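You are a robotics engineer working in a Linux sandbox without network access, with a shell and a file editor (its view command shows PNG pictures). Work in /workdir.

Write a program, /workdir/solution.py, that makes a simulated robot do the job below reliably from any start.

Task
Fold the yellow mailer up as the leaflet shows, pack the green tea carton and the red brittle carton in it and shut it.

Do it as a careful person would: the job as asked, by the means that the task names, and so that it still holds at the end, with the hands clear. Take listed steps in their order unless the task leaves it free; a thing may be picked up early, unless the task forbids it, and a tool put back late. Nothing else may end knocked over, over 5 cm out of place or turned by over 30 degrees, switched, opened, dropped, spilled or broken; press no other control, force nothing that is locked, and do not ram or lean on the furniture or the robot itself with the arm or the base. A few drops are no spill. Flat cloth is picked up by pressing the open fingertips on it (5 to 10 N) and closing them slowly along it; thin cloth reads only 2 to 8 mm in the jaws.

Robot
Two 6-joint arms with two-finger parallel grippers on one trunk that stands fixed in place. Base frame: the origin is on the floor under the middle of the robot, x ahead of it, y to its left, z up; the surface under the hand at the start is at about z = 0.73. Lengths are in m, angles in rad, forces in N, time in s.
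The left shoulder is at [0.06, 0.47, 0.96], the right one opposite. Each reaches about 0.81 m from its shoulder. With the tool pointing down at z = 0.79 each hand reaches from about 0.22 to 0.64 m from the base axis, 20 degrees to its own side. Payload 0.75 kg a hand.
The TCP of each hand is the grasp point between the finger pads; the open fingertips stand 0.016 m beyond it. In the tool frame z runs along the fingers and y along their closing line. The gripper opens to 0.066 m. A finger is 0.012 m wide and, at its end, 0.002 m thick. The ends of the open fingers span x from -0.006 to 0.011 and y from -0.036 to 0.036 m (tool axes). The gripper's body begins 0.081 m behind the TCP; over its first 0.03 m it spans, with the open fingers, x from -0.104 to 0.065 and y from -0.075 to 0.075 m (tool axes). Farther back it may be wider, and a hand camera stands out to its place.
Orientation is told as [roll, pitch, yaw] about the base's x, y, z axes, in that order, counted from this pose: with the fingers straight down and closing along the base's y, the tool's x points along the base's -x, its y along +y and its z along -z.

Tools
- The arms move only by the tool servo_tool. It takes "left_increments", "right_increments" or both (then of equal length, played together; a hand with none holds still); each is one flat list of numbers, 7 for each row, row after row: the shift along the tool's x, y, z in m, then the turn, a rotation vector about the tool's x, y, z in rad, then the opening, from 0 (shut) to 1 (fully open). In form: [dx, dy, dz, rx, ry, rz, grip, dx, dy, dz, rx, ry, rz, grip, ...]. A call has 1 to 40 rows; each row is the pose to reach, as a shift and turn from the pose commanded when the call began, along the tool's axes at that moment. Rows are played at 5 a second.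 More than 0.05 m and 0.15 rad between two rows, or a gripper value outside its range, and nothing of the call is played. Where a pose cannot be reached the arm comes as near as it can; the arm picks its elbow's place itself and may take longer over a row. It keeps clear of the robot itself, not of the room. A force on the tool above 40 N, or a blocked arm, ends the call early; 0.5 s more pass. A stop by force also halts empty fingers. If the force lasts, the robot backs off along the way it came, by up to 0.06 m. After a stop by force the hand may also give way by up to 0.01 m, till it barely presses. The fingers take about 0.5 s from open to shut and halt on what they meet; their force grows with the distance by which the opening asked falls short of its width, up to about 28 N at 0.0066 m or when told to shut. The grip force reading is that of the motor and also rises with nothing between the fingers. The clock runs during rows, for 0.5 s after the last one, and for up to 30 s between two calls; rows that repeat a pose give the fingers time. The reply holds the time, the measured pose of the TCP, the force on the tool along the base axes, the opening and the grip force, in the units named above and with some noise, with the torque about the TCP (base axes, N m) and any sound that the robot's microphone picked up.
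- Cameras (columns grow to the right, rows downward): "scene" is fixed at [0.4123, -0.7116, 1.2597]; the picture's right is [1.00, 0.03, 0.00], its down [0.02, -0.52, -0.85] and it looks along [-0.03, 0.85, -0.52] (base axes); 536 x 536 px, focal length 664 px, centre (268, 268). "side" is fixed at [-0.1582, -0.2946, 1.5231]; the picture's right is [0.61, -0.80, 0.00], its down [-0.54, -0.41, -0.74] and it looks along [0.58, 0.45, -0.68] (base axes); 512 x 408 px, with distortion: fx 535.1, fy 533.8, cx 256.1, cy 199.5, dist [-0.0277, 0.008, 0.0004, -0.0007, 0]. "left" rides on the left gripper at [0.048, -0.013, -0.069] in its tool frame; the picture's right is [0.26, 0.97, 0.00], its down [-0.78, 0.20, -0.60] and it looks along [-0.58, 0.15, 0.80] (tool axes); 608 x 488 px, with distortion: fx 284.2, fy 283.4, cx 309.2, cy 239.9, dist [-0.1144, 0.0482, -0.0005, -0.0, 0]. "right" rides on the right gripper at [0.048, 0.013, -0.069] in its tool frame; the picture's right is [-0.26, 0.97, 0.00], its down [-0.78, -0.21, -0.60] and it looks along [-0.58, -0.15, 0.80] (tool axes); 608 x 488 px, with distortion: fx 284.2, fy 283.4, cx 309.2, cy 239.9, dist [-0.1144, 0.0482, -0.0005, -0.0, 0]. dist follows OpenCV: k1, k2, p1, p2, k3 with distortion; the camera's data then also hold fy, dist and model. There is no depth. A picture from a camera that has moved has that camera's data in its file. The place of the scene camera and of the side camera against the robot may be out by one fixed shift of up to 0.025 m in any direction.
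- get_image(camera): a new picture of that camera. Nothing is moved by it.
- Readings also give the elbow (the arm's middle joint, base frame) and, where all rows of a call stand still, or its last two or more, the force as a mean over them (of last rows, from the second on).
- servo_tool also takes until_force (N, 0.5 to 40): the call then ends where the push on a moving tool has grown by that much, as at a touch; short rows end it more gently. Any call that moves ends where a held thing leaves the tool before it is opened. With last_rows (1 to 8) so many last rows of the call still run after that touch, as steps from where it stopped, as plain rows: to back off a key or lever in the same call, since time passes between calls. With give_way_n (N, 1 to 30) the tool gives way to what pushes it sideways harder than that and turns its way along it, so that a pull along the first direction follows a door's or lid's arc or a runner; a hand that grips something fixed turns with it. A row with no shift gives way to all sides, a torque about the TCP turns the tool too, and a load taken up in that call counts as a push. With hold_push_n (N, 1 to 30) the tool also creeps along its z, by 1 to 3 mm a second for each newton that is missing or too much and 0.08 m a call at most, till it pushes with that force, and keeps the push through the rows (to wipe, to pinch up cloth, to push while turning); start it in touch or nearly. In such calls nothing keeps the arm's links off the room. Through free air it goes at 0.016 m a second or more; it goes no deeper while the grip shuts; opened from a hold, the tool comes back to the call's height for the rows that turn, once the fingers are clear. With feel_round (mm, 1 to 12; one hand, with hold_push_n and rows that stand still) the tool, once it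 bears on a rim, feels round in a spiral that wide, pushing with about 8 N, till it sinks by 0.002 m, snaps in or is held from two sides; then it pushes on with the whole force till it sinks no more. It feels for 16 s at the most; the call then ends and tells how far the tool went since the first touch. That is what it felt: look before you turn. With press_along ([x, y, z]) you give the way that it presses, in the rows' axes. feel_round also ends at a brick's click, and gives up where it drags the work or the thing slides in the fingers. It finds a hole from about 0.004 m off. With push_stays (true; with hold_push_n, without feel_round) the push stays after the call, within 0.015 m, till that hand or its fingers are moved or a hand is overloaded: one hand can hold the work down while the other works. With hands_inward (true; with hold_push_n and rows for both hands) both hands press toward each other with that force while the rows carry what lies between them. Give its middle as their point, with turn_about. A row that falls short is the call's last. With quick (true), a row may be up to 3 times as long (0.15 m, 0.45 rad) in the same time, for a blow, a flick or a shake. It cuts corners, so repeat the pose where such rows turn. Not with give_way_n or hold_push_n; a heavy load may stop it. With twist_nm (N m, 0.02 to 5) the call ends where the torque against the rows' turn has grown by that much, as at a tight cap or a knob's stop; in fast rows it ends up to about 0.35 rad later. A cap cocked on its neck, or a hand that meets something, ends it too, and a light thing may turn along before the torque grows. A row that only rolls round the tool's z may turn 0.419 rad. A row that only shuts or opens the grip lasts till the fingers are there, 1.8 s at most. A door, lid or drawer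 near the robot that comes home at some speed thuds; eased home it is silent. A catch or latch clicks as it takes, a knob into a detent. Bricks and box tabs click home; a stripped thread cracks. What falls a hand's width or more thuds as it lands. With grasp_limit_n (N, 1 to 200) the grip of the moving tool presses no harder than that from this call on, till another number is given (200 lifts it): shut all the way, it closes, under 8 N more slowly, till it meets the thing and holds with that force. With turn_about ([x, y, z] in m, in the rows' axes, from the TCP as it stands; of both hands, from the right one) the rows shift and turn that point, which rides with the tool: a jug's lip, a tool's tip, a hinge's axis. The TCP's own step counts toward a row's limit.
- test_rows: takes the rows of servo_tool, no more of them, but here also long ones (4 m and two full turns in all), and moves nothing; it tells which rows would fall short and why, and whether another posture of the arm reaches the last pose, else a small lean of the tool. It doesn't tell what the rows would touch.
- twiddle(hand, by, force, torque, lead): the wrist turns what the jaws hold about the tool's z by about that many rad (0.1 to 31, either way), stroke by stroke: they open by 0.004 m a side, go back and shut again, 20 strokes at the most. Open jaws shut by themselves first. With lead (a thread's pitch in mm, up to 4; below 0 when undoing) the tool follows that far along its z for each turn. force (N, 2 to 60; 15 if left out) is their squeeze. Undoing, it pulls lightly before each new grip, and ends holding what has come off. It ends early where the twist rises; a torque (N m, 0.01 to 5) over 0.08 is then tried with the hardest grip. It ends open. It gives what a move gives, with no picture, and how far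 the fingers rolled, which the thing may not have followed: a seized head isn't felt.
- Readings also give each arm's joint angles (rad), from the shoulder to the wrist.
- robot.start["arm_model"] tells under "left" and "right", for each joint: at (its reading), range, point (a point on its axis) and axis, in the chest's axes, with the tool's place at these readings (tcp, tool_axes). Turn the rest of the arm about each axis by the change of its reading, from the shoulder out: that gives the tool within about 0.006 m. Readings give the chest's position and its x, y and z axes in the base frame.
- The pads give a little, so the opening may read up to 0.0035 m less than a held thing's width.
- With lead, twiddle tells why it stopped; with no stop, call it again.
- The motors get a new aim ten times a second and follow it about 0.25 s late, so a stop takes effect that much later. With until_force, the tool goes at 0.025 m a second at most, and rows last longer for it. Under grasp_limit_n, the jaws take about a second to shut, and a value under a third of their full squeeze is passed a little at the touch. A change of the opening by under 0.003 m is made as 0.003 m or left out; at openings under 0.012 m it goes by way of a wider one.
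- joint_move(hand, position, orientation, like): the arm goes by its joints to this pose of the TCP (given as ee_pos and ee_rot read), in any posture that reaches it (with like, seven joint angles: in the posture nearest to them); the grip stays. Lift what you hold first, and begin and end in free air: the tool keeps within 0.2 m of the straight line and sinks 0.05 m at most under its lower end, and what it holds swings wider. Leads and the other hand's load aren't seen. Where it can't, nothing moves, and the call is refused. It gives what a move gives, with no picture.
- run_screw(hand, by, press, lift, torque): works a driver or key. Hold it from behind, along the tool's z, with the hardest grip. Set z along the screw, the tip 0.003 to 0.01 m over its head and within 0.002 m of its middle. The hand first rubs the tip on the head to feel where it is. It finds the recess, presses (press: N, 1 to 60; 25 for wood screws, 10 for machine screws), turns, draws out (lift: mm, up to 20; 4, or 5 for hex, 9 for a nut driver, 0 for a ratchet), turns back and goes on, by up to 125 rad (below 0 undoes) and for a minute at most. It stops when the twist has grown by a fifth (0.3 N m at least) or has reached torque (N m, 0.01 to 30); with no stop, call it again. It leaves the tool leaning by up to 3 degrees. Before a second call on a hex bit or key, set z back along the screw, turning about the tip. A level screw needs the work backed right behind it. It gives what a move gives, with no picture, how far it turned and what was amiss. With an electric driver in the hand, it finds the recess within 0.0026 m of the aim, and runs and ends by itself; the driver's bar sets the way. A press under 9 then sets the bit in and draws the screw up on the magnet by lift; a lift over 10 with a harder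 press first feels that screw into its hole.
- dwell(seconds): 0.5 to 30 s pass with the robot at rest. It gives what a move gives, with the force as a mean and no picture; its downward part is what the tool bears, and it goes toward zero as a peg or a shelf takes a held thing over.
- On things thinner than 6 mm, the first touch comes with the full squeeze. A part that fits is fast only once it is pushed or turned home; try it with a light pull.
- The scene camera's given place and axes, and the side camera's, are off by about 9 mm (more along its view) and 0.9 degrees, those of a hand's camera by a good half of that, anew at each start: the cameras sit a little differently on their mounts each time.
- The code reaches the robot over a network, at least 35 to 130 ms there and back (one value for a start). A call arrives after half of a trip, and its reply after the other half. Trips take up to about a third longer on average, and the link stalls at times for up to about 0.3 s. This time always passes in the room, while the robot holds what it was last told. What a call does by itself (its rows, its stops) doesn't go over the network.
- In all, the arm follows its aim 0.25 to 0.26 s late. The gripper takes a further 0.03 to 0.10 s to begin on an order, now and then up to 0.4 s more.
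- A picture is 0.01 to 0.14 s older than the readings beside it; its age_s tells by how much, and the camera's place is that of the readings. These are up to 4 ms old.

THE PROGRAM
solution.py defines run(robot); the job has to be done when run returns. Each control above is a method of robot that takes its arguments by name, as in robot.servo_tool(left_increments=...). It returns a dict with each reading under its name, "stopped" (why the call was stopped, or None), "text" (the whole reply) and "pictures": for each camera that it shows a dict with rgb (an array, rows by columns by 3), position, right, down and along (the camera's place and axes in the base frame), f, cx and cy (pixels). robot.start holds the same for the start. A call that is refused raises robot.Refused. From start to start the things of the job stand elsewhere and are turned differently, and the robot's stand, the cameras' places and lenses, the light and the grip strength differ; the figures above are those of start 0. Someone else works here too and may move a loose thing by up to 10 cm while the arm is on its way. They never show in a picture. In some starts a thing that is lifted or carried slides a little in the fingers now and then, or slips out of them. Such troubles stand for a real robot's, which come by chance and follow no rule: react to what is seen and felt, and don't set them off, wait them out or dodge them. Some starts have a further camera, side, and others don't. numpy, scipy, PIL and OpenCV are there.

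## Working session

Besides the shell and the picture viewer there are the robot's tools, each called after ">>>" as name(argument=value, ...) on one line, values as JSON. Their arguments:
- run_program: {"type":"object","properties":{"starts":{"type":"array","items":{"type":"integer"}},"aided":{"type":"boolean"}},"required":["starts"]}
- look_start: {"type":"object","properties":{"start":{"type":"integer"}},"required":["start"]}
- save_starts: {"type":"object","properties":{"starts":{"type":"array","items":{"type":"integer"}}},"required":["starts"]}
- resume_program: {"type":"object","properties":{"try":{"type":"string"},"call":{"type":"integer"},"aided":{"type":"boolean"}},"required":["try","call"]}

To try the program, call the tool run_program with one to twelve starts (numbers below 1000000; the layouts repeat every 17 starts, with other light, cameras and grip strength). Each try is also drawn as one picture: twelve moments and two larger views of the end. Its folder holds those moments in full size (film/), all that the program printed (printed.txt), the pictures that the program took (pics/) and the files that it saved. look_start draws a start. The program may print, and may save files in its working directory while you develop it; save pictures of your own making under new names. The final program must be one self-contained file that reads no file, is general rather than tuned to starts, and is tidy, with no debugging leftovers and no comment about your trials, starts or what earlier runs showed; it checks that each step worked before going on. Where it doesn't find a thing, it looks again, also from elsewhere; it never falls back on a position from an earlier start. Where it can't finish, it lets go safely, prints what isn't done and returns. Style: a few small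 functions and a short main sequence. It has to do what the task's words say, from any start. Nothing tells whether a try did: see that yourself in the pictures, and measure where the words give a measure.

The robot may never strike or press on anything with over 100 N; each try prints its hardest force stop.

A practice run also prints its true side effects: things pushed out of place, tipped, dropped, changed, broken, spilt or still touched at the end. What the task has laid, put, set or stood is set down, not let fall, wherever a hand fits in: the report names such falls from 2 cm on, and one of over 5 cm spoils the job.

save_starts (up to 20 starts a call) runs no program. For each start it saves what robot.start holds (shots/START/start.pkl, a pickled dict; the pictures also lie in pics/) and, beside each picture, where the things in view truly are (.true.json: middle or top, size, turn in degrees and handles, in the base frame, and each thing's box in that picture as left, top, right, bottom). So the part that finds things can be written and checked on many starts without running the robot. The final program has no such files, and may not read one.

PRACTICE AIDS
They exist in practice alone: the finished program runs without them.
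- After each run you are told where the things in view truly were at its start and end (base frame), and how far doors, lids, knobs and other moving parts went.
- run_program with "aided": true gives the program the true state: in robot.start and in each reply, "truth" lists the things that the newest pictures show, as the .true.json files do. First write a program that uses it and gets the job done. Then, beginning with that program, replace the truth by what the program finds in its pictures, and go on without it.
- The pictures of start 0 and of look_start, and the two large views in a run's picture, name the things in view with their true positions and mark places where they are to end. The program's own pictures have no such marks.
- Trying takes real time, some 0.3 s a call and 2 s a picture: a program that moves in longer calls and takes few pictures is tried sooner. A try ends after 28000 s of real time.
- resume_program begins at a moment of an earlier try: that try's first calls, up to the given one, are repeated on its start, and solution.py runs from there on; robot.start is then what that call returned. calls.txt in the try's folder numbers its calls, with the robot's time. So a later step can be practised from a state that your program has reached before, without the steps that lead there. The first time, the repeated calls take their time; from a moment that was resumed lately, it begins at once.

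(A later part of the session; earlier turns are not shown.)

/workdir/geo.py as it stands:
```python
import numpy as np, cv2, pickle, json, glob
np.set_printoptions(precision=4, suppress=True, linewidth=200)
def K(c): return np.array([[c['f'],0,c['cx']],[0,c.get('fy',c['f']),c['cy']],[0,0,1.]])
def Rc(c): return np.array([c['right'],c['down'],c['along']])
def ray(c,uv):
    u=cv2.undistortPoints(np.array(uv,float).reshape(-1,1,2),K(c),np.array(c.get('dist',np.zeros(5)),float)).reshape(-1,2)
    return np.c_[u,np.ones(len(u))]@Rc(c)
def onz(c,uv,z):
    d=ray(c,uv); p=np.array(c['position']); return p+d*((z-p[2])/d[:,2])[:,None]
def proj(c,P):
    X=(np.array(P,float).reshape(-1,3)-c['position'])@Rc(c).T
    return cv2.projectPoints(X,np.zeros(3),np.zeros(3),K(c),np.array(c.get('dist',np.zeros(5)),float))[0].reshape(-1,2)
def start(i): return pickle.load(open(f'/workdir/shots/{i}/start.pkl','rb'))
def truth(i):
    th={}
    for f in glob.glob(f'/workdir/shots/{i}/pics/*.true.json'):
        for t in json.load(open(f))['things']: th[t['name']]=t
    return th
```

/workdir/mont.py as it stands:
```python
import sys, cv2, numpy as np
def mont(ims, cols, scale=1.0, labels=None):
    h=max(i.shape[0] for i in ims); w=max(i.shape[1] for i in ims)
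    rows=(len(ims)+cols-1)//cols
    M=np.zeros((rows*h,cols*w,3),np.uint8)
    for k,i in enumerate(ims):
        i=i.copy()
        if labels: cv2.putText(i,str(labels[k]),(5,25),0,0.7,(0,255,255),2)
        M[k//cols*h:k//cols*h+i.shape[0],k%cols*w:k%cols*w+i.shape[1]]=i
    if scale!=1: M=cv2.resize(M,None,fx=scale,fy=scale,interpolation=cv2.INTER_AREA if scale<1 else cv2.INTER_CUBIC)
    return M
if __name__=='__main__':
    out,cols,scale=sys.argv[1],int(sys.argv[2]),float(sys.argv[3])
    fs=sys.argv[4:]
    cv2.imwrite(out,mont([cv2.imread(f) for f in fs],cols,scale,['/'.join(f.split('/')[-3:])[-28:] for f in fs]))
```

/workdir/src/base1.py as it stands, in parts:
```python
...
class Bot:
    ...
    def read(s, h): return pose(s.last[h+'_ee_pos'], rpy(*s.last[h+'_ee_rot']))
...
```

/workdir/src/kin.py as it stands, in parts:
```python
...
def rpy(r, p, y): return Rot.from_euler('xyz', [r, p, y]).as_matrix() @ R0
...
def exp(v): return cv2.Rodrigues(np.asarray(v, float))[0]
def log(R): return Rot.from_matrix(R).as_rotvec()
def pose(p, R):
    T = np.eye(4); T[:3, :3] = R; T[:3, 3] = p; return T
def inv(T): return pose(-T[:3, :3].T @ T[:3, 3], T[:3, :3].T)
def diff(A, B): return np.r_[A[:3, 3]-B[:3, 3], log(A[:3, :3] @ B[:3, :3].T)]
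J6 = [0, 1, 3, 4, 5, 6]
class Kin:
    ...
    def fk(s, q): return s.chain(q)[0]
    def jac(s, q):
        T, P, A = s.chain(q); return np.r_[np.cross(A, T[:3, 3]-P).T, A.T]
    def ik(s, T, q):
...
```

>>> run_program(starts=[13,1], aided=true)

```text
start 13: the program ran to its end; ended at 153 s after 109 calls; force stops 0; side effects: none; picture: runs/004_start13/film.png
truly, at the start (base frame, m): yellow mailer middle [0.381, 0.134, 0.731], turned -80.0 degrees; green tea carton middle [0.434, 0.422, 0.739], turned 180.0 degrees; yellow mailer inside top [0.385, 0.135, 0.733], turned -80.0 degrees; red brittle carton middle [0.319, -0.181, 0.738], turned -143.0 degrees; yellow mailer right front ear middle [0.315, 0.006, 0.731], turned to -0.0 degrees (shut 90.0, open 0.0); yellow mailer right outer wall middle [0.403, 0.01, 0.731], turned to -0.0 degrees (shut 90.0, open 0.0); yellow mailer right wall top middle [0.41, -0.025, 0.731], turned to 0.0 degrees (shut 90.0, open 0.0); yellow mailer front wall middle [0.294, 0.119, 0.731], turned to 0.0 degrees (shut 90.0, open 0.0); yellow mailer right inner wall middle [0.416, -0.06, 0.731], turned to 0.0 degrees (shut 90.0, open 0.0); yellow mailer left wall top middle [0.353, 0.294, 0.731], turned to 0.0 degrees (shut 90.0, open 0.0); yellow mailer left inner wall middle [0.346, 0.329, 0.731], turned to 0.0 degrees (shut 90.0, open 0.0); yellow mailer left outer wall middle [0.359, 0.259, 0.731], turned to -0.0 degrees (shut 90.0, open 0.0); yellow mailer left front ear middle [0.275, 0.232, 0.731], turned to -0.0 degrees (shut 90.0, open 0.0); yellow mailer left back ear middle [0.447, 0.263, 0.731], turned to 0.0 degrees (shut 90.0, open 0.0); yellow mailer right back ear middle [0.488,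 0.037, 0.731], turned to 0.0 degrees (shut 90.0, open 0.0); yellow mailer back wall middle [0.469, 0.15, 0.731], turned to -0.0 degrees (shut 90.0, open 0.0)
truly, at the end (base frame, m): yellow mailer middle [0.381, 0.134, 0.731], turned -80.0 degrees; green tea carton middle [0.434, 0.422, 0.739], turned 180.0 degrees; yellow mailer inside top [0.385, 0.135, 0.733], turned -80.0 degrees; red brittle carton middle [0.319, -0.181, 0.738], turned -143.0 degrees; banded mug middle [0.389, -0.416, 0.77], turned 177.0 degrees; banded cup middle [0.282, -0.417, 0.762], turned 177.0 degrees; banded mug middle [0.389, -0.325, 0.77], turned -174.0 degrees; banded cup middle [0.282, -0.324, 0.762], turned -174.0 degrees; cup tray middle [0.34, -0.37, 0.738], turned -90.0 degrees; small mesh pot middle [0.515, -0.435, 0.774], turned 180.0 degrees; yellow mailer left inner wall middle [0.346, 0.329, 0.731], turned to 0.0 degrees (shut 90.0, open 0.0); yellow mailer left wall top middle [0.353, 0.294, 0.731], turned to 0.0 degrees (shut 90.0, open 0.0); brass spoon middle [0.49, -0.32, 0.744], turned -90.0 degrees; yellow mailer left outer wall middle [0.359, 0.259, 0.731], turned to -0.0 degrees (shut 90.0, open 0.0); spoon rest middle [0.511, -0.321, 0.735], turned -90.0 degrees; brass spoon middle [0.532, -0.32, 0.744], turned -90.0 degrees
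truly, parts that move: yellow mailer right front ear turns from 90 (shut) to 0 (open) degrees: -0 at the start, -0 to -0 on the way, -0 at the end; yellow mailer right outer wall turns from 90 (shut) to 0 (open) degrees: -0 at the start, -0 to -0 on the way, -0 at the end; yellow mailer right wall top turns from 90 (shut) to 0 (open) degrees: 0 at the start, 0 to 0 on the way, 0 at the end; yellow mailer front wall turns from 90 (shut) to 0 (open) degrees: 0 at the start, 0 to 0 on the way, 0 at the end; yellow mailer right inner wall turns from 90 (shut) to 0 (open) degrees: 0 at the start, 0 to 0 on the way, 0 at the end; yellow mailer left wall top turns from 90 (shut) to 0 (open) degrees: 0 at the start, 0 to 0 on the way, 0 at the end; yellow mailer left inner wall turns from 90 (shut) to 0 (open) degrees: 0 at the start, 0 to 0 on the way, 0 at the end; yellow mailer left outer wall turns from 90 (shut) to 0 (open) degrees: -0 at the start, -0 to -0 on the way, -0 at the end
421.2819902896881

start 1: the program ran to its end; ended at 140 s after 109 calls; force stops 0; side effects: none; picture: runs/004_start1/film.png
truly, at the start (base frame, m): yellow mailer middle [0.33, 0.088, 0.731], turned -81.0 degrees; green tea carton middle [0.539, 0.328, 0.739], turned 161.0 degrees; yellow mailer inside top [0.334, 0.088, 0.733], turned -81.0 degrees; red brittle carton middle [0.558, -0.118, 0.738], turned 147.0 degrees; yellow mailer right inner wall middle [0.361, -0.107, 0.731], turned to 0.0 degrees (shut 90.0, open 0.0); yellow mailer right wall top middle [0.356, -0.072, 0.731], turned to 0.0 degrees (shut 90.0, open 0.0); yellow mailer left back ear middle [0.399, 0.215, 0.731], turned to 0.0 degrees (shut 90.0, open 0.0); yellow mailer right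 outer wall middle [0.35, -0.037, 0.731], turned to -0.0 degrees (shut 90.0, open 0.0); yellow mailer left inner wall middle [0.299, 0.282, 0.731], turned to 0.0 degrees (shut 90.0, open 0.0); yellow mailer left lid wing middle [0.488, 0.22, 0.731], turned to -0.0 degrees (shut 90.0, open 0.0); yellow mailer left wall top middle [0.305, 0.248, 0.731], turned to 0.0 degrees (shut 90.0, open 0.0); yellow mailer right front ear middle [0.262, -0.04, 0.731], turned to -0.0 degrees (shut 90.0, open 0.0); yellow mailer left outer wall middle [0.31, 0.212, 0.731], turned to -0.0 degrees (shut 90.0, open 0.0); yellow mailer right back ear middle [0.435, -0.012, 0.731], turned to 0.0 degrees (shut 90.0, open 0.0); banded mug middle [0.389, -0.325, 0.77], turned -174.0 degrees; yellow mailer back wall middle [0.418, 0.102, 0.731], turned to -0.0 degrees (shut 90.0, open 0.0)
truly, at the end (base frame, m): yellow mailer middle [0.33, 0.088, 0.731], turned -81.0 degrees; green tea carton middle [0.539, 0.328, 0.739], turned 161.0 degrees; yellow mailer inside top [0.334, 0.088, 0.733], turned -81.0 degrees; red brittle carton middle [0.558, -0.118, 0.738], turned 147.0 degrees; banded mug middle [0.389, -0.416, 0.77], turned 177.0 degrees; banded cup middle [0.282, -0.417, 0.762], turned 177.0 degrees; banded mug middle [0.389, -0.325, 0.77], turned -174.0 degrees; banded cup middle [0.282, -0.324, 0.762], turned -174.0 degrees; cup tray middle [0.34, -0.37, 0.738], turned -90.0 degrees; small mesh pot middle [0.515, -0.435, 0.774], turned 180.0 degrees; yellow mailer left inner wall middle [0.299, 0.282, 0.731], turned to 0.0 degrees (shut 90.0, open 0.0); brass spoon middle [0.49, -0.32, 0.744], turned -90.0 degrees; yellow mailer left wall top middle [0.305, 0.248, 0.731], turned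 to 0.0 degrees (shut 90.0, open 0.0); spoon rest middle [0.511, -0.321, 0.735], turned -90.0 degrees; brass spoon middle [0.532, -0.32, 0.744], turned -90.0 degrees; yellow mailer left outer wall middle [0.31, 0.212, 0.731], turned to -0.0 degrees (shut 90.0, open 0.0)
truly, parts that move: yellow mailer right inner wall turns from 90 (shut) to 0 (open) degrees: 0 at the start, 0 to 0 on the way, 0 at the end; yellow mailer right wall top turns from 90 (shut) to 0 (open) degrees: 0 at the start, 0 to 0 on the way, 0 at the end; yellow mailer left back ear turns from 90 (shut) to 0 (open) degrees: 0 at the start, 0 to 0 on the way, 0 at the end; yellow mailer right outer wall turns from 90 (shut) to 0 (open) degrees: -0 at the start, -0 to -0 on the way, -0 at the end; yellow mailer left inner wall turns from 90 (shut) to 0 (open) degrees: 0 at the start, 0 to 0 on the way, 0 at the end; yellow mailer left lid wing turns from 90 (shut) to 0 (open) degrees: -0 at the start, -0 to -0 on the way, -0 at the end; yellow mailer left wall top turns from 90 (shut) to 0 (open) degrees: 0 at the start, 0 to 0 on the way, 0 at the end; yellow mailer right front ear turns from 90 (shut) to 0 (open) degrees: -0 at the start, -0 to -0 on the way, -0 at the end
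377.19344568252563
```

```bash
ls /workdir/runs
```

```text
002_start7
003_start14
004_start1
004_start13
```

```bash
cd /workdir; python3 mont.py v/a.png 6 0.5 $(ls runs/004_start13/pics/*_left.png | head -25 | tail -24)  $(ls runs/004_start13/pics/*_right.png | tail -12)
cat > an1.py <<'E'
exec(open('src/kin.py').read())
for run in ('004_start13','004_start1'):
    L=pickle.load(open(f'runs/{run}/log.pkl','rb'))
    st=L[0][1]
    for h in ('left','right'):
        k=Kin(st,h); D=[];qp=np.array(st[h+'_joint angles'])[J6]
        for e in L:
            if e[0]=='go' and e[1]==h:
                r=e[3]; q=np.array(r[h+'_joint angles'])[J6]; qc,_=k.ik(e[2],q)
                T=pose(r[h+'_ee_pos'],rpy(*r[h+'_ee_rot']))
                tau=k.jac(q).T@np.r_[r[h+'_contact_force'],r[h+'_moment']]
                q2,_=k.ik(T,q)
                D.append(np.r_[(q2-qc)*1000,tau,np.sign(qc-qp),diff(k.fk(q),T)*1000]); qp=qc
        D=np.array(D)
        print(run,h,'fkerr',np.abs(D[:,18:]).max(0).round(1))
        for j in range(6):
            A=np.c_[D[:,6+j],np.ones(len(D))]; c=np.linalg.lstsq(A,D[:,j],rcond=None)[0]
            print(j,'mrad/Nm',c.round(1),'res',(A@c-D[:,j]).std().round(2),'err|+',D[D[:,12+j]>0,j].round(0)[:9],'err|-',D[D[:,12+j]<0,j].round(0)[:9])
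E
python3 an1.py
```

```text
004_start13 left fkerr [0.5 0.7 0.9 2.6 2.  2.4]
0 mrad/Nm [ 1.8 -2.2] res 6.0 err|+ [ -8.  -6.  -5.  -6.  -4.  -8. -11.  -7.  -7.] err|- [ 9.  6.  4.  4. 12.  6.  4.  3. -4.]
1 mrad/Nm [4.9 2.8] res 9.7 err|+ [-5. -3. -6. -3. -3.  7. -8.  1. -3.] err|- [12. 22. -3. 14.  1. 13. 17. -5. 28.]
2 mrad/Nm [ 2.8 -2.9] res 7.04 err|+ [ -6.   9.  -2. -10.  -4. -11. -14.  -8. -11.] err|- [ 11.   9.   2. -11.   9.   1.   3.   1.   5.]
3 mrad/Nm [-5.6 -1.1] res 6.1 err|+ [  5.   4.  -6.  -9.   3.  -6.  -4. -20.  -2.] err|- [-3.  6.  1. -8.  7. -8.  5.  4. -1.]
4 mrad/Nm [-0.2  1.7] res 4.71 err|+ [-4. -1. 11.  1.  3. -0.  3.  1. -0.] err|- [-2. -4.  2.  7.  6. -1.  4. -7.  5.]
5 mrad/Nm [61.6  2.1] res 6.16 err|+ [ -6. -13.  -9.  -9.  -6.  13.  -3.   5.  -1.] err|- [ 2. -0.  7.  7. -0.  9. 16.  5.  9.]
004_start13 right fkerr [0.7 0.8 0.8 2.2 1.9 2.9]
0 mrad/Nm [ 1.5 -0.6] res 3.62 err|+ [ 0. -0.  2. -3.  1. -4. -2. -4.  0.] err|- [-4.  1. -0.  4.  2.  4.  3.  4.  4.]
1 mrad/Nm [0.4 3.7] res 11.76 err|+ [-12.  -2. -11.  -7.  -8.  -6.  -4.  -4.  -9.] err|- [ 4.  9. 14. 15. 19. 13. -8. 24. 18.]
2 mrad/Nm [ 1.6 -2.4] res 13.04 err|+ [ -2.  -1.   8. -10.  -3.  11. -11. -12.   7.] err|- [ 17.  -3. -28.  16.   7.   9.   4.   5.  11.]
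3 mrad/Nm [1.3 5.9] res 6.14 err|+ [ 8.  3.  6. 11.  9. 10. -3.  3.  3.] err|- [14.  7. -5. 13.  1. -3.  9. 11.  3.]
4 mrad/Nm [1.2 2.5] res 7.88 err|+ [ 9. -1. -1. -4.  4. -3.  1.  1.  5.] err|- [-6. -2. 26.  1. -3.  5.  7.  0.  1.]
5 mrad/Nm [70.2 -0.6] res 5.02 err|+ [ -7.  -4. -13.   1.  -1.  -8.  -6.  -5.  -5.] err|- [ -3.  12.  19.   1.   0. -11.  -0.  10.  11.]
004_start1 left fkerr [0.5 0.6 0.5 1.6 1.7 1.5]
0 mrad/Nm [0.  0.4] res 3.61 err|+ [-1. -3. -3. -6. -3. -4.  4. -6. -4.] err|- [-0.  4.  4.  6.  4.  3. -0.  1.  7.]
1 mrad/Nm [4.1 4.1] res 10.66 err|+ [-12.  -4.   0.   0.   1.  -8.  14.  -6.  15.] err|- [20. -1. 12. -5. 13. 17. 30. 26. 13.]
2 mrad/Nm [ 1.8 -5.1] res 8.25 err|+ [-11. -10. -14. -13. -11. -21.   2.  -7.  -1.] err|- [ 10.   6.   2.   6.  -0.   6.   7. -26.   5.]
3 mrad/Nm [ 3.6 -9.8] res 5.29 err|+ [-15.  -8. -13. -10.  -7.  -9. -12. -14.  -6.] err|- [ -8.  -7. -11.  -7.  -8. -20. -15. -10.  -4.]
4 mrad/Nm [1. 2.] res 5.52 err|+ [ 0.  7.  5.  5. 14.  5.  3. 11.  4.] err|- [  1.   2.  13.  -8. -10.  -0.   2.  -4.   5.]
5 mrad/Nm [57.4  5.2] res 6.15 err|+ [ 2. -3.  1. 17. -0.  4. -8.  8.  1.] err|- [19. 14. -1. 17.  1. 12.  2. 15.  6.]
004_start1 right fkerr [0.7 0.7 1.1 2.2 2.4 2.6]
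0 mrad/Nm [ 2.  -0.6] res 3.81 err|+ [-5. -1.  1. -4. -6. -5. -3. -4. -3.] err|- [0. 5. 1. 4. 6. 2. 4. 6. 5.]
1 mrad/Nm [5.1 2.2] res 10.94 err|+ [-5. -8. -5.  2. -3. 27. -9.  6.  5.] err|- [ 3. 21. 22. 21. 17. 15.  8. 15. -9.]
2 mrad/Nm [ 0.2 -5.7] res 13.15 err|+ [ -4. -14.  -7.  -3.  -1.  -3.  -9.   5. -12.] err|- [  3.   9.   3.   2.  -6.   2. -60.   8. -18.]
3 mrad/Nm [ 8.  -1.2] res 6.06 err|+ [  9.  -6.  -6.   5.   3.  -6.  -7.   3. -13.] err|- [-5. -1. -5. -5. -1. -3. -6. -6.  3.]
4 mrad/Nm [1.9 4.1] res 7.35 err|+ [-0. -0.  5. 36. -0. 14. -1.  5. 14.] err|- [-2.  6.  8.  6. -1.  5. -4.  5. 15.]
5 mrad/Nm [10.3  2.5] res 5.36 err|+ [ 1.  5. -7.  2. 13.  4. -0.  6.  6.] err|- [ 0.  4. -1. 12.  5. -0. 11. -1.  3.]
```

View /workdir/v/a.png

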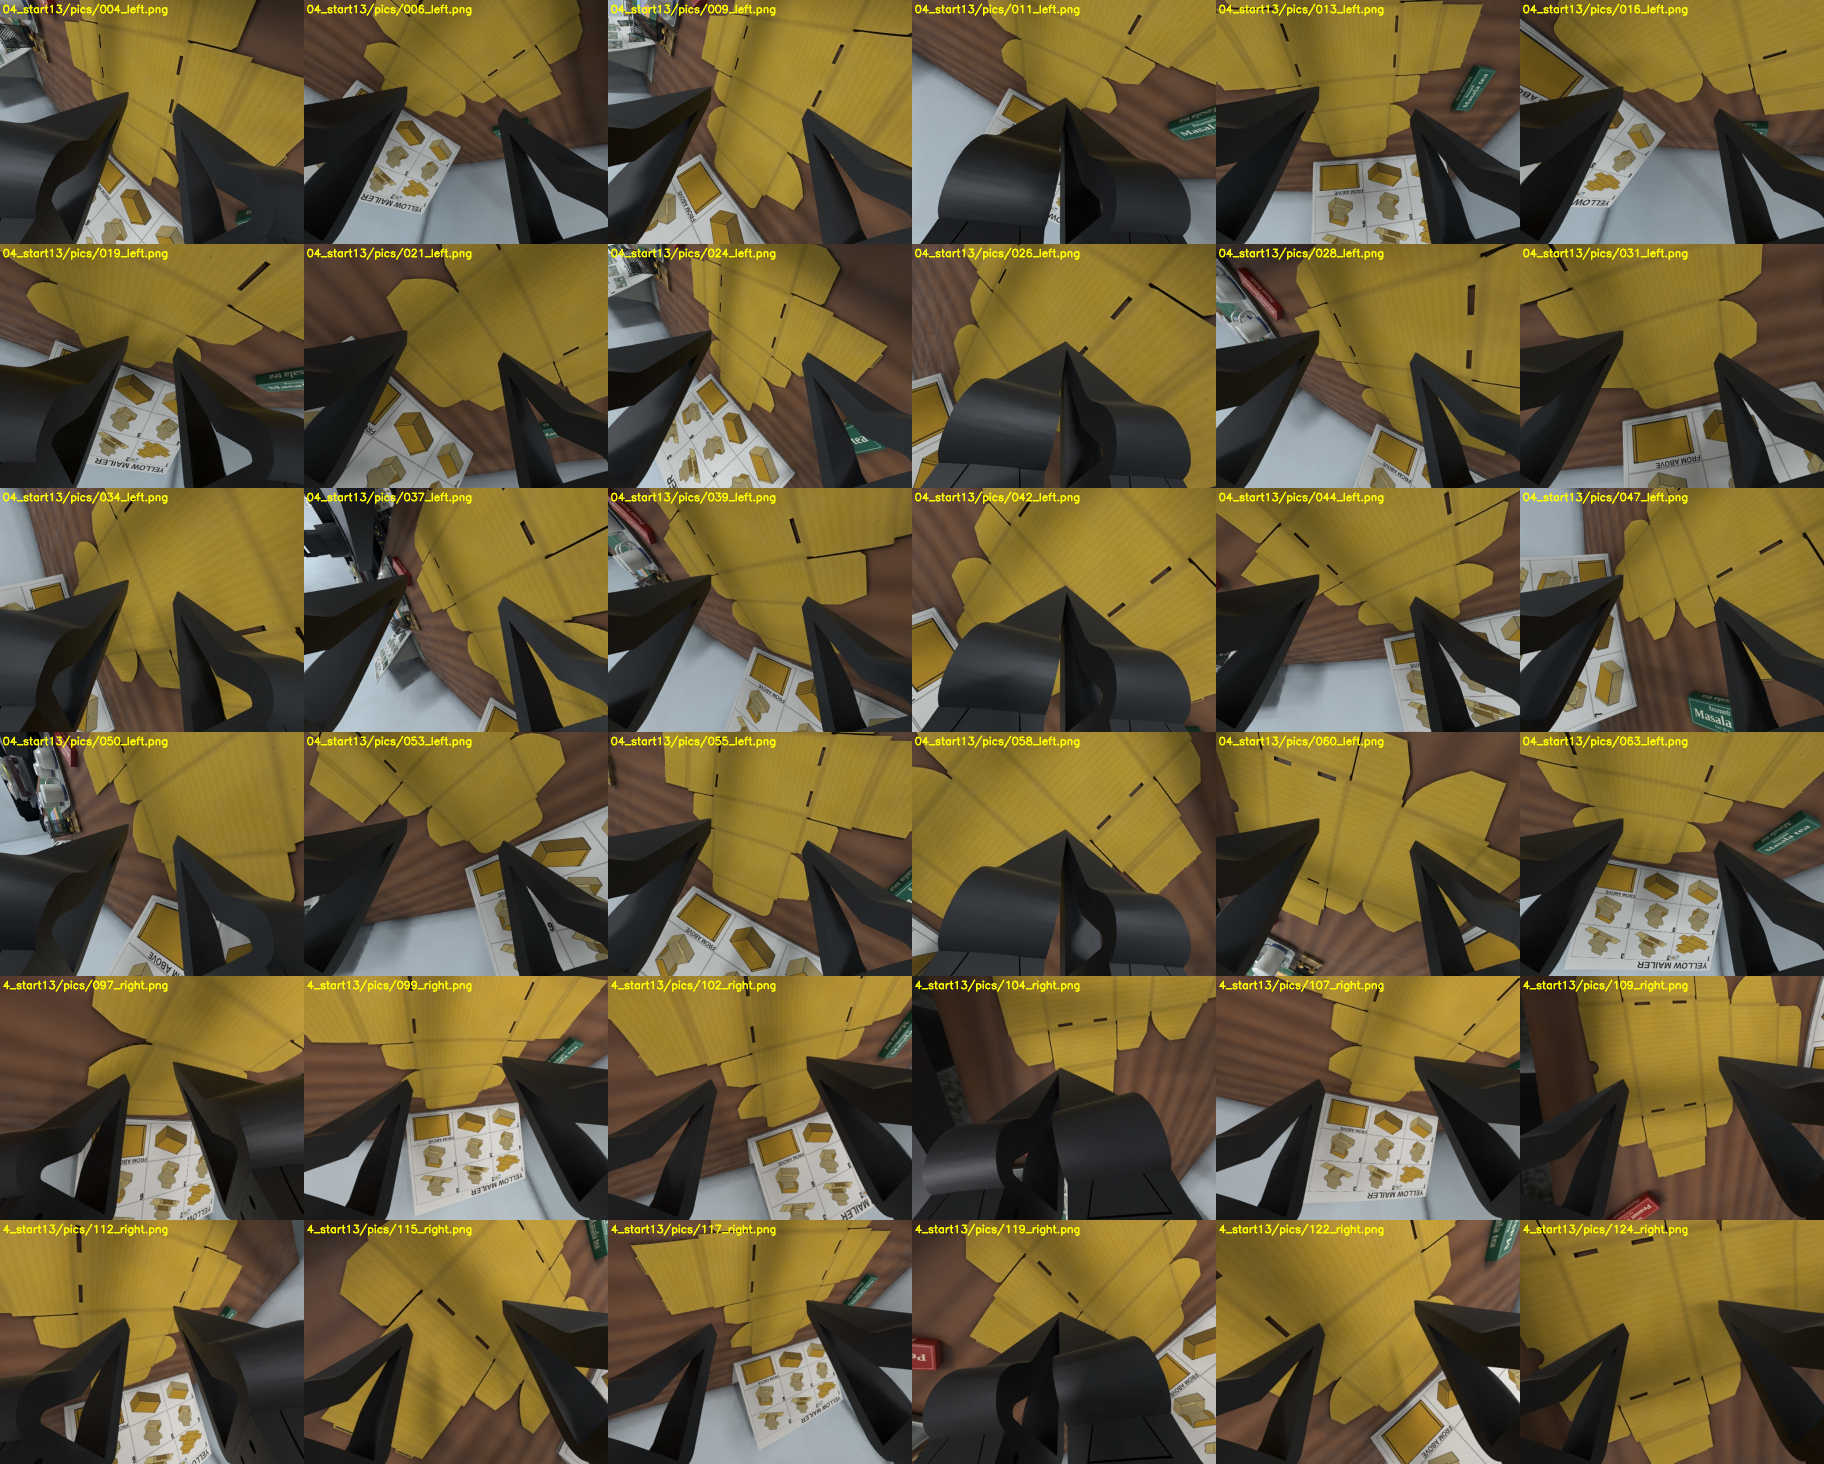

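```bash
cd /workdir; cat >> geo.py <<'E'
def mframe(m):
    a=np.radians(m['yaw']+90); T=np.eye(4); T[:2,:2]=[[np.cos(a),-np.sin(a)],[np.sin(a),np.cos(a)]]; T[:3,3]=[*m['centre'][:2],0.73]; return T
def ortho(c,M,s=3,z=0.0028,x=(-140,310),y=(-250,250)):
    X,Y=np.meshgrid(np.arange(x[0]*s,x[1]*s)/s/1000,np.arange(y[1]*s,y[0]*s,-1)/s/1000)
    P=np.c_[X.ravel(),Y.ravel(),np.full(X.size,z),np.ones(X.size)]@M.T
    C=(P[:,:3]-c['position'])@Rc(c).T
    u=C[:,:2]/np.maximum(C[:,2:],1e-3); r2=np.minimum((u**2).sum(1),4); d=np.array(c.get('dist',np.zeros(5)))
    f=1+d[0]*r2+d[1]*r2**2
    xx=u[:,0]*f+2*d[2]*u[:,0]*u[:,1]+d[3]*(r2+2*u[:,0]**2); yy=u[:,1]*f+d[2]*(r2+2*u[:,1]**2)+2*d[3]*u[:,0]*u[:,1]
    return cv2.remap(c['rgb'],(xx*c['f']+c['cx']).reshape(X.shape).astype('f'),(yy*c.get('fy',c['f'])+c['cy']).reshape(X.shape).astype('f'),cv2.INTER_CUBIC)
def grid(im,s=3,x=(-140,310),y=(-250,250),step=20):
    im=im.copy()
    for a in range((x[0]//step+1)*step,x[1],step):
        for b in range((y[0]//step+1)*step,y[1],step):
            cv2.circle(im,(int((a-x[0])*s),int((y[1]-b)*s)),1,(255,255,255),-1)
        cv2.putText(im,str(a),(int((a-x[0])*s)-12,12),0,0.4,(255,255,255))
    for b in range((y[0]//step+1)*step,y[1],step): cv2.putText(im,str(b),(0,int((y[1]-b)*s)+4),0,0.4,(255,255,255))
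    return im
E
python3 - <<'E'
from geo import *
s=start(9); M=mframe(truth(9)['yellow mailer'])
cv2.imwrite('v/a.png',grid(cv2.convertScaleAbs(ortho(s['pictures']['side'],M)[...,::-1],alpha=1.6)))
E
```

```text
(no output)
```

View /workdir/v/a.png

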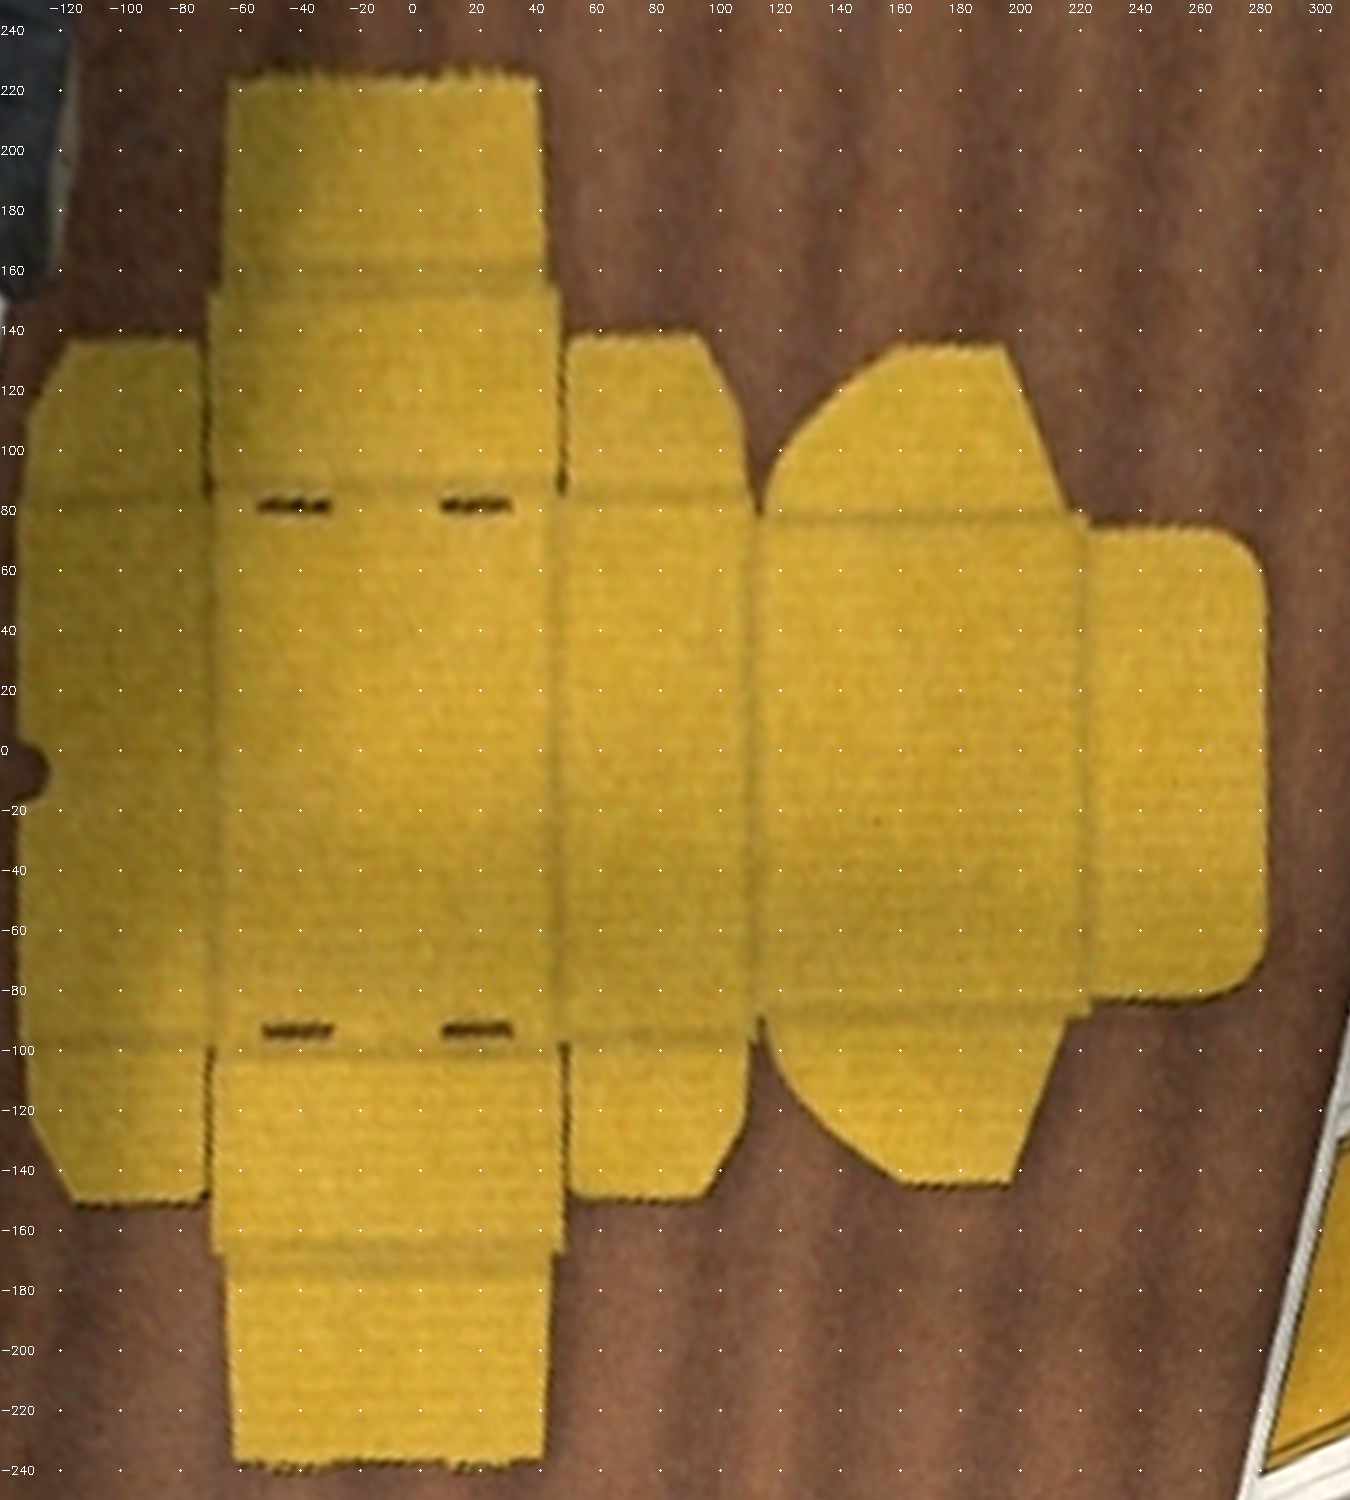

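```bash
cd /workdir; cat > flat.py <<'E'
exec(open('/workdir/src/kin.py').read())
from geo import *
from scipy.ndimage import map_coordinates, gaussian_filter1d
TH=0.0028
half=[(-111,0),(-114,7),(-121,10),(-121,90),(-119,90),(-117,117),(-104,142),(-63,142),(-60,138),(-60,91),(-57.5,91),(-57.5,158.3),(-54,158.3),(-51.5,229),(51.5,229),(54,158.3),(57.5,158.3),(57.5,91),(60,91),(60,138),(63,142),(104,142),(117,117),(119,90),(121.5,90),(121.5,82),(125,82),(128,95),(135,108),(148,122),(170,138),(205,138),(224,82),(231.4,82),(231.4,77.5),(272,77.5),(281,75),(287.5,68.5),(290,59),(290,0)]
slot=[(18,84.5),(42,84.5),(42,88.5),(18,88.5)]
def segs(half,slot):
    S=[(half[i],half[i+1]) for i in range(len(half)-1)]
    for i in range(4):
        a,b=slot[i],slot[(i+1)%4]; S+=[(a,b),((-b[0],b[1]),(-a[0],a[1]))]
    return S
def samples(S,step=4):
    P=[];N=[];I=[]
    for k,(a,b) in enumerate(S):
        a=np.array(a,float);b=np.array(b,float);L=np.linalg.norm(b-a)
        if L<5: continue
        n=max(1,int(L/step)); t=(b-a)/L
        for s in (np.arange(n)+.5)/n:
            p=a+t*(1.5+s*(L-3))
            for m in (1,-1): P.append([p[0],p[1]*m]);N.append([-t[1],t[0]*m]);I.append((k,s))
    return np.array(P)/1000,np.array(N),np.array(I)
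def campose(c): return pose(c['position'],Rot.from_matrix(Rc(c).T).as_matrix())
def pj(c,X):
    u=X[:,:2]/np.maximum(X[:,2:],1e-3); r2=np.minimum((u**2).sum(1),5); d=np.array(c.get('dist',np.zeros(5)))
    f=1+d[0]*r2+d[1]*r2**2
    xx=u[:,0]*f+2*d[2]*u[:,0]*u[:,1]+d[3]*(r2+2*u[:,0]**2); yy=u[:,1]*f+d[2]*(r2+2*u[:,1]**2)+2*d[3]*u[:,0]*u[:,1]
    return np.c_[xx*c['f']+c['cx'],yy*c.get('fy',c['f'])+c['cy']]
def fit(c,C,P,N,ranges=(45,35,25,18,12,8,5,3,2,2)):
    "C: camera pose in mailer frame"
    rgb=c['rgb'].astype('f'); Y=rgb[...,1]-rgb[...,2]; Y=cv2.GaussianBlur(Y,(0,0),0.6)
    B=cv2.GaussianBlur(rgb,(0,0),1.0); wood=(B[...,0]-B[...,1])/(B.sum(2)+10); yl=(B[...,1]-B[...,2])/(B.sum(2)+10)
    H,W=Y.shape; C0=C.copy()
    for rg in ranges:
        face=((C[:2,3]-P)*N).sum(1)>0
        X=np.c_[P,np.where(face,0.0,TH)]; T3=np.c_[N[:,1],-N[:,0],0*N[:,0]]; N3=np.c_[N,0*N[:,0]]
        tc=lambda X,C=C:(X-C[:3,3])@C[:3,:3]
        Xc=tc(X); u=pj(c,Xc); t=pj(c,tc(X+T3*1e-4))-u; nn=pj(c,tc(X+N3*1e-4))-u
        n=np.c_[t[:,1],-t[:,0]]/(np.linalg.norm(t,axis=1)[:,None]+1e-12); n*=np.sign((n*nn).sum(1))[:,None]
        ok=(Xc[:,2]>0.02)&(u[:,0]>3)&(u[:,0]<W-4)&(u[:,1]>3)&(u[:,1]<H-4)
        s=np.arange(-rg-3,rg+3.01,0.5); U=u[:,None]+s[None,:,None]*n[:,None]
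        g=lambda I:cv2.remap(I,U[...,0].astype('f'),U[...,1].astype('f'),cv2.INTER_LINEAR,borderMode=cv2.BORDER_REPLICATE)
        pr=g(Y); d=np.zeros_like(pr); d[:,2:-2]=pr[:,:-4]-pr[:,4:]
        w=g(wood); y=g(yl); good=np.zeros_like(pr); good[:,6:-6]=(y[:,:-12]>0.18)&(w[:,12:]>0.06)
        sc=d*good*np.exp(-0.5*(s/(rg*0.8))**2); k=np.clip(sc.argmax(1),1,len(s)-2); i=np.arange(len(k))
        ok&=(sc[i,k]>3)&(d[i,k]>0.15*pr[i,np.maximum(k-6,0)])
        a,b,e=d[i,k-1],d[i,k],d[i,k+1]; off=s[k]+0.5*np.clip(0.5*(a-e)/np.minimum(a-2*b+e,-1e-3),-1,1)
        J=np.stack([((pj(c,tc(X,C@pose(v[:3],exp(v[3:]))))-u)*n).sum(1)/1e-5 for v in np.eye(6)*1e-5],1)[ok]
        r=off[ok]; x=np.zeros(6); pri=np.diag(1/np.array([.01]*3+[.05]*3)**2)
        D=inv(C)@C0; x0=np.r_[D[:3,3],log(D[:3,:3])]; sig=max(rg/5,0.4)
        for _ in range(8):
            w=1/(1+((r-J@x)/sig)**2)/sig**2/4; A=(J.T*w)@J+pri; x=np.linalg.solve(A,(J.T*w)@r+pri@x0)
        C=C@pose(x[:3],exp(x[3:]))
    res=np.full(len(P),np.nan); res[ok]=r-J@x
    return C,res,(nn*n).sum(1)*10,A,u
def setcam(c,C):
    c=dict(c); c['position']=C[:3,3]; c['right'],c['down'],c['along']=C[:3,:3].T; return c
E
cat > an2.py <<'E'
from flat import *
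P,N,I=samples(segs(half,slot)); out=[]
for run in ('004_start13','004_start1'):
    L=pickle.load(open(f'runs/{run}/log.pkl','rb')); st=L[0][1]
    M=mframe([t for t in st['truth'] if t['name']=='yellow mailer'][0])
    for k,e in enumerate(L):
        if e[0]=='pic':
            c=e[2]['pictures'][e[1]]; C0=inv(M)@campose(c)
            C,res,sc,A,u=fit(c,C0,P,N)
            D=inv(C0)@C
            print(run,k,e[1],(D[:3,3]*1000).round(1),np.degrees(log(D[:3,:3])).round(1),np.isfinite(res).sum(),(np.abs(res)<1).sum(),np.nanmedian(np.abs(res)).round(2))
            out.append(dict(run=run,k=k,cam=e[1],c=c,C=C,C0=C0,M=M,res=res,last=e[3],st=st))
pickle.dump(out,open('fits.pkl','wb'))
E
python3 an2.py | head -62
```

```text
004_start13 3 left [  3.6 -11.9  -2.1] [1.9 0.1 4.1] 320 265 0.35
004_start13 5 left [-0.6 -9.6  2. ] [-4.8 -1.7  1.3] 353 318 0.26
004_start13 7 left [  6.6 -11.7   2.4] [1.  2.3 4.1] 369 327 0.27
004_start13 9 left [ 2.1 -9.8  1. ] [-1.8 -1.5  4.1] 211 199 0.22
004_start13 11 left [-1.6 -4.9  4. ] [-3.6  2.4  3.2] 362 306 0.31
004_start13 13 left [ 0.  -7.9 -2.4] [-4.3 -2.6  0.4] 201 187 0.21
004_start13 14 scene [9.6 7.1 9.1] [-0.  -0.   0.2] 482 376 0.41
004_start13 16 left [-0.5 -7.5 -0.3] [-2.9 -2.6  2.9] 182 158 0.19
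004_start13 18 left [  1.5 -11.9   3.4] [-4.8 -0.1  1.3] 175 160 0.22
004_start13 20 left [  5.  -12.   -1.6] [2.  0.5 4. ] 434 371 0.33
004_start13 22 left [  8.6 -12.8   1.2] [0.5 1.4 4.5] 183 158 0.27
004_start13 24 left [  2.9 -10.4  -0.4] [ 1.9 -0.6  4. ] 295 252 0.22
004_start13 26 left [-3.6 -4.5  2.4] [-2.1  3.8  3.1] 173 159 0.36
004_start13 27 scene [9.8 7.3 9.1] [-0.  -0.   0.2] 482 386 0.41
004_start13 29 left [  8.  -13.6  -4.5] [ 1.2 -1.2  4. ] 199 153 0.2
004_start13 31 left [ 1.4 -8.5  3.2] [3.5 2.1 2.2] 288 256 0.24
004_start13 33 left [ -0.7 -10.4  -0.1] [ 2.5 -0.1  3.5] 290 243 0.25
004_start13 35 left [  7.  -12.1   3.1] [-1.9  0.8  4.7] 173 152 0.33
004_start13 37 left [ 1.6 -5.1  3.2] [-1.3  0.5  4.7] 317 262 0.31
004_start13 39 left [ 10.9 -14.2  -2.1] [1.2 0.4 4.4] 233 208 0.29
004_start13 40 scene [9.7 7.4 9.2] [-0.  -0.   0.2] 483 395 0.42
004_start13 42 left [ 1.2 -6.4  8. ] [1.6 4.1 2.1] 185 144 0.34
004_start13 44 left [ 0.5 -3.9  3.1] [-0.1  2.9  3.5] 271 256 0.25
004_start13 46 left [  3.3 -10.2   4.8] [-1.2  2.5  4.1] 316 288 0.3
004_start13 48 left [  1.8 -11.6   5.4] [-4.4  1.9  2.9] 186 165 0.41
004_start13 50 left [2.6 0.8 1. ] [3.  2.2 2.4] 300 259 0.4
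004_start13 52 left [-0.6 -6.4  2.1] [-3.8 -0.5  3.5] 267 232 0.33
004_start13 53 scene [9.7 6.9 8.7] [-0.1 -0.   0.2] 471 393 0.38
004_start13 56 right [-2.2 -0.9  7.6] [-3.   1.9 -3.9] 145 131 0.33
004_start13 58 right [-4.3  0.6  4.6] [-1.3  0.3 -4. ] 135 110 0.25
004_start13 60 right [-4.8 -1.4  4.9] [-1.5  0.7 -4.5] 186 171 0.16
004_start13 62 right [-6.  -1.9  0.8] [ 0.2  0.9 -4.8] 135 108 0.3
004_start13 64 right [-5.2 -1.2  0.3] [ 1.5  0.6 -3.9] 301 262 0.34
004_start13 66 right [-6.3 -0.4  3.5] [-0.4  0.8 -4.6] 204 190 0.23
004_start13 67 scene [9.8 7.7 9.6] [-0.  -0.   0.2] 489 407 0.38
004_start13 69 right [-3.9 -0.   5.5] [-1.1 -0.2 -4. ] 273 240 0.41
004_start13 71 right [1.  0.2 7.7] [-2.4  3.5 -2.9] 242 204 0.27
004_start13 73 right [-4.9 -0.3  1.6] [ 0.5  0.8 -4.4] 334 299 0.36
004_start13 75 right [-4.9 -1.1  1.5] [ 0.4  0.7 -4.4] 234 193 0.38
004_start13 77 right [-6.9 -1.3  4. ] [-0.4  0.9 -4.7] 222 178 0.22
004_start13 79 right [-7.1 -0.5 -0.6] [ 1.6  0.9 -3.7] 291 241 0.25
004_start13 80 scene [9.4 7.  9. ] [-0.1  0.   0.2] 478 372 0.42
004_start13 82 right [-6.9 -3.8  0.5] [ 1.1  1.  -4. ] 133 119 0.16
004_start13 84 right [-6.4 -1.4  3.4] [ 0.3  0.7 -4.6] 322 277 0.36
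004_start13 86 right [-6.4 -0.2  2.8] [ 0.3  0.6 -4.5] 291 235 0.4
004_start13 88 right [ 0.7 -2.9  6.5] [-3.4  2.8 -2.8] 207 194 0.22
004_start13 90 right [-4.6 -1.9  2.3] [ 0.6  0.3 -4.2] 270 233 0.3
004_start13 92 right [-0.3  0.1  8.4] [-2.9  2.6 -3.1] 342 298 0.3
004_start13 93 scene [10.   7.9  9.7] [ 0.  -0.   0.1] 510 411 0.36
004_start13 95 right [-5.7 -1.8  1.6] [ 1.2  0.6 -4.2] 284 247 0.28
004_start13 97 right [-4.1  0.7  2.5] [ 0.1  0.3 -4.3] 302 238 0.43
004_start13 99 right [-6.1 -1.1  0.3] [ 1.   1.2 -4.6] 409 343 0.36
004_start13 101 right [-3.2 -0.1  5.1] [-1.6  0.6 -4.4] 207 183 0.26
004_start13 103 right [-6.7  0.6  4.9] [-0.8  0.3 -4.4] 194 171 0.19
004_start13 105 right [1.5 1.1 8.3] [-2.9  2.8 -2.6] 218 177 0.43
004_start13 106 scene [9.8 8.  9.8] [ 0.  -0.   0.2] 504 393 0.42
004_start13 108 scene [11.5  6.4  8.5] [-0.1 -0.1  0.1] 445 361 0.4
004_start13 109 side [8.6 9.4 3.8] [ 0.3 -0.   0.1] 402 362 0.18
004_start1 3 left [-3.4  1.   7.6] [ 1.9  0.8 -1.2] 266 240 0.22
004_start1 5 left [-0.6  3.3  8.4] [ 0.3  2.1 -0.8] 334 298 0.33
004_start1 7 left [-4.2  2.   9.8] [-1.   1.4 -1.3] 182 162 0.18
004_start1 9 left [-2.9  1.9 11.9] [-1.   1.3 -1.1] 148 121 0.17
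```

```bash
cd /workdir; cat > an3.py <<'E'
from flat import *
F=pickle.load(open('fits.pkl','rb'))
s=6; x=(-130,300); y=(-10,240)
num=0;den=0
X,Y=np.meshgrid(np.arange(x[0]*s,x[1]*s)/s/1000,np.arange(y[1]*s,y[0]*s,-1)/s/1000)
for f in F:
    if f['cam'] not in ('left','right'): continue
    c=setcam(f['c'],f['C'])
    rgb=c['rgb'].astype('f'); m=((rgb[...,0]-rgb[...,2])/(rgb.sum(2)+10)); m=cv2.GaussianBlur(m,(0,0),1)>0.1
    m=cv2.morphologyEx(m.astype('u1'),cv2.MORPH_CLOSE,np.ones((13,13))); m=cv2.erode(m,np.ones((9,9)))
    yl=cv2.GaussianBlur((rgb[...,1]-rgb[...,2])/(rgb.sum(2)+10),(0,0),2)>0.22
    c['rgb']=np.dstack([rgb*200/np.median(rgb[...,0][yl]),m]).astype('f')
    for mir in (1,-1):
        o=ortho(c,np.diag([1,mir,1,1.]),s,TH,x,y); C=f['C'][:3,3]
        d=np.sqrt((X-C[0])**2+(Y*mir-C[1])**2+C[2]**2); w=(o[...,3]>0.99)*((C[2]/d)**3/d**2)**3
        num=num+o[...,:3]*w[...,None]; den=den+w
im=np.clip(num/(den[...,None]+1e-9),0,255).astype('u1')[...,::-1]
cv2.imwrite('v/ortho.png',im)
im=grid(im,s,x,y,10)
for a,b in segs(half,slot):
    f=lambda p:(int((p[0]-x[0])*s),int((y[1]-p[1])*s)); cv2.line(im,f(a),f(b),(255,0,0),1)
cv2.imwrite('v/a.png',im[:,:1300]); cv2.imwrite('v/b.png',im[500:,1200:])
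P,N,I=samples(segs(half,slot)); S=segs(half,slot); acc={}
for f in F:
    if f['cam'] not in ('left','right'): continue
    C,res,sc,A,u=fit(f['c'],f['C'],P,N,(3,2))
    face=((C[:2,3]-P)*N).sum(1)/C[2,3]
    for i in np.where(np.isfinite(res)&(sc>1.0))[0]: acc.setdefault(int(I[i,0]),[]).append((I[i,1],res[i]/sc[i],face[i]))
for k in sorted(acc):
    a=np.array(acc[k]); md=lambda m:np.round(np.median(a[m,1]),2) if m.sum()>3 else None
    print(S[k],len(a),'start',md(a[:,0]<.34),'mid',md(abs(a[:,0]-.5)<.2),'end',md(a[:,0]>.66),'| away',md(a[:,2]<0),'facing',md(a[:,2]>.4))
E
python3 an3.py
```

```text
((-111, 0), (-114, 7)) 10 start None mid -1.14 end None | away -1.14 facing None
((-114, 7), (-121, 10)) 10 start None mid -1.16 end None | away -1.15 facing None
((-121, 10), (-121, 90)) 180 start 0.01 mid 0.01 end 0.06 | away 0.02 facing None
((-119, 90), (-117, 117)) 76 start 0.08 mid 0.22 end 0.37 | away 0.26 facing None
((-117, 117), (-104, 142)) 86 start 0.23 mid -0.05 end -0.36 | away -0.09 facing None
((-104, 142), (-63, 142)) 198 start -0.01 mid 0.03 end 0.03 | away 0.02 facing None
((-63, 142), (-60, 138)) 35 start None mid -0.1 end None | away -0.04 facing None
((-60, 138), (-60, 91)) 545 start -0.09 mid -0.07 end -0.04 | away -0.04 facing -0.82
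((-57.5, 91), (-57.5, 158.3)) 829 start -0.0 mid 0.07 end 0.3 | away 0.12 facing -0.04
((-54, 158.3), (-51.5, 229)) 609 start -0.17 mid -0.27 end -0.48 | away -0.25 facing -0.36
((-51.5, 229), (51.5, 229)) 337 start 0.01 mid -0.59 end -0.06 | away -0.25 facing None
((51.5, 229), (54, 158.3)) 637 start -0.55 mid -0.36 end -0.31 | away -0.38 facing -0.06
((57.5, 158.3), (57.5, 91)) 1424 start 0.19 mid -0.02 end -0.15 | away -0.01 facing -0.08
((60, 91), (60, 138)) 990 start -0.58 mid -0.74 end -0.76 | away 0.03 facing -1.13
((60, 138), (63, 142)) 86 start None mid -0.21 end None | away -0.09 facing -0.84
((63, 142), (104, 142)) 586 start 0.07 mid 0.12 end 0.12 | away 0.09 facing 0.17
((104, 142), (117, 117)) 314 start -0.42 mid -0.13 end 0.16 | away -0.1 facing None
((117, 117), (119, 90)) 337 start 0.2 mid 0.15 end 0.14 | away 0.19 facing None
((121.5, 90), (121.5, 82)) 124 start -0.01 mid None end -0.05 | away -0.02 facing None
((125, 82), (128, 95)) 195 start 0.16 mid 0.31 end 0.48 | away 0.83 facing -0.16
((128, 95), (135, 108)) 211 start 0.26 mid 0.48 end 0.3 | away 0.73 facing -0.11
((135, 108), (148, 122)) 254 start 0.18 mid 0.23 end 0.06 | away 0.44 facing -0.39
((148, 122), (170, 138)) 341 start -0.06 mid 0.1 end -0.26 | away 0.08 facing -0.76
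((170, 138), (205, 138)) 326 start -0.06 mid -0.03 end -0.02 | away -0.05 facing -0.27
((205, 138), (224, 82)) 142 start -0.2 mid 0.18 end 0.33 | away 0.1 facing None
((224, 82), (231.4, 82)) 26 start None mid 0.83 end None | away 0.85 facing None
((231.4, 77.5), (272, 77.5)) 216 start 0.03 mid 0.04 end -0.02 | away 0.07 facing -0.07
((272, 77.5), (281, 75)) 34 start -0.39 mid None end -0.8 | away -0.51 facing None
((281, 75), (287.5, 68.5)) 7 start None mid None end -0.93 | away -0.99 facing None
((287.5, 68.5), (290, 59)) 5 start None mid None end None | away -0.59 facing None
((290, 59), (290, 0)) 63 start -0.08 mid -0.24 end -0.01 | away -0.08 facing None
((18, 84.5), (42, 84.5)) 594 start -0.18 mid -0.19 end -0.21 | away -0.15 facing -1.04
((-42, 84.5), (-18, 84.5)) 380 start -0.22 mid -0.21 end -0.18 | away -0.18 facing -1.0
((42, 88.5), (18, 88.5)) 570 start -0.79 mid -0.78 end -0.76 | away -0.63 facing -1.45
((-18, 88.5), (-42, 88.5)) 378 start -0.78 mid -0.77 end -0.76 | away -0.65 facing -1.21
```

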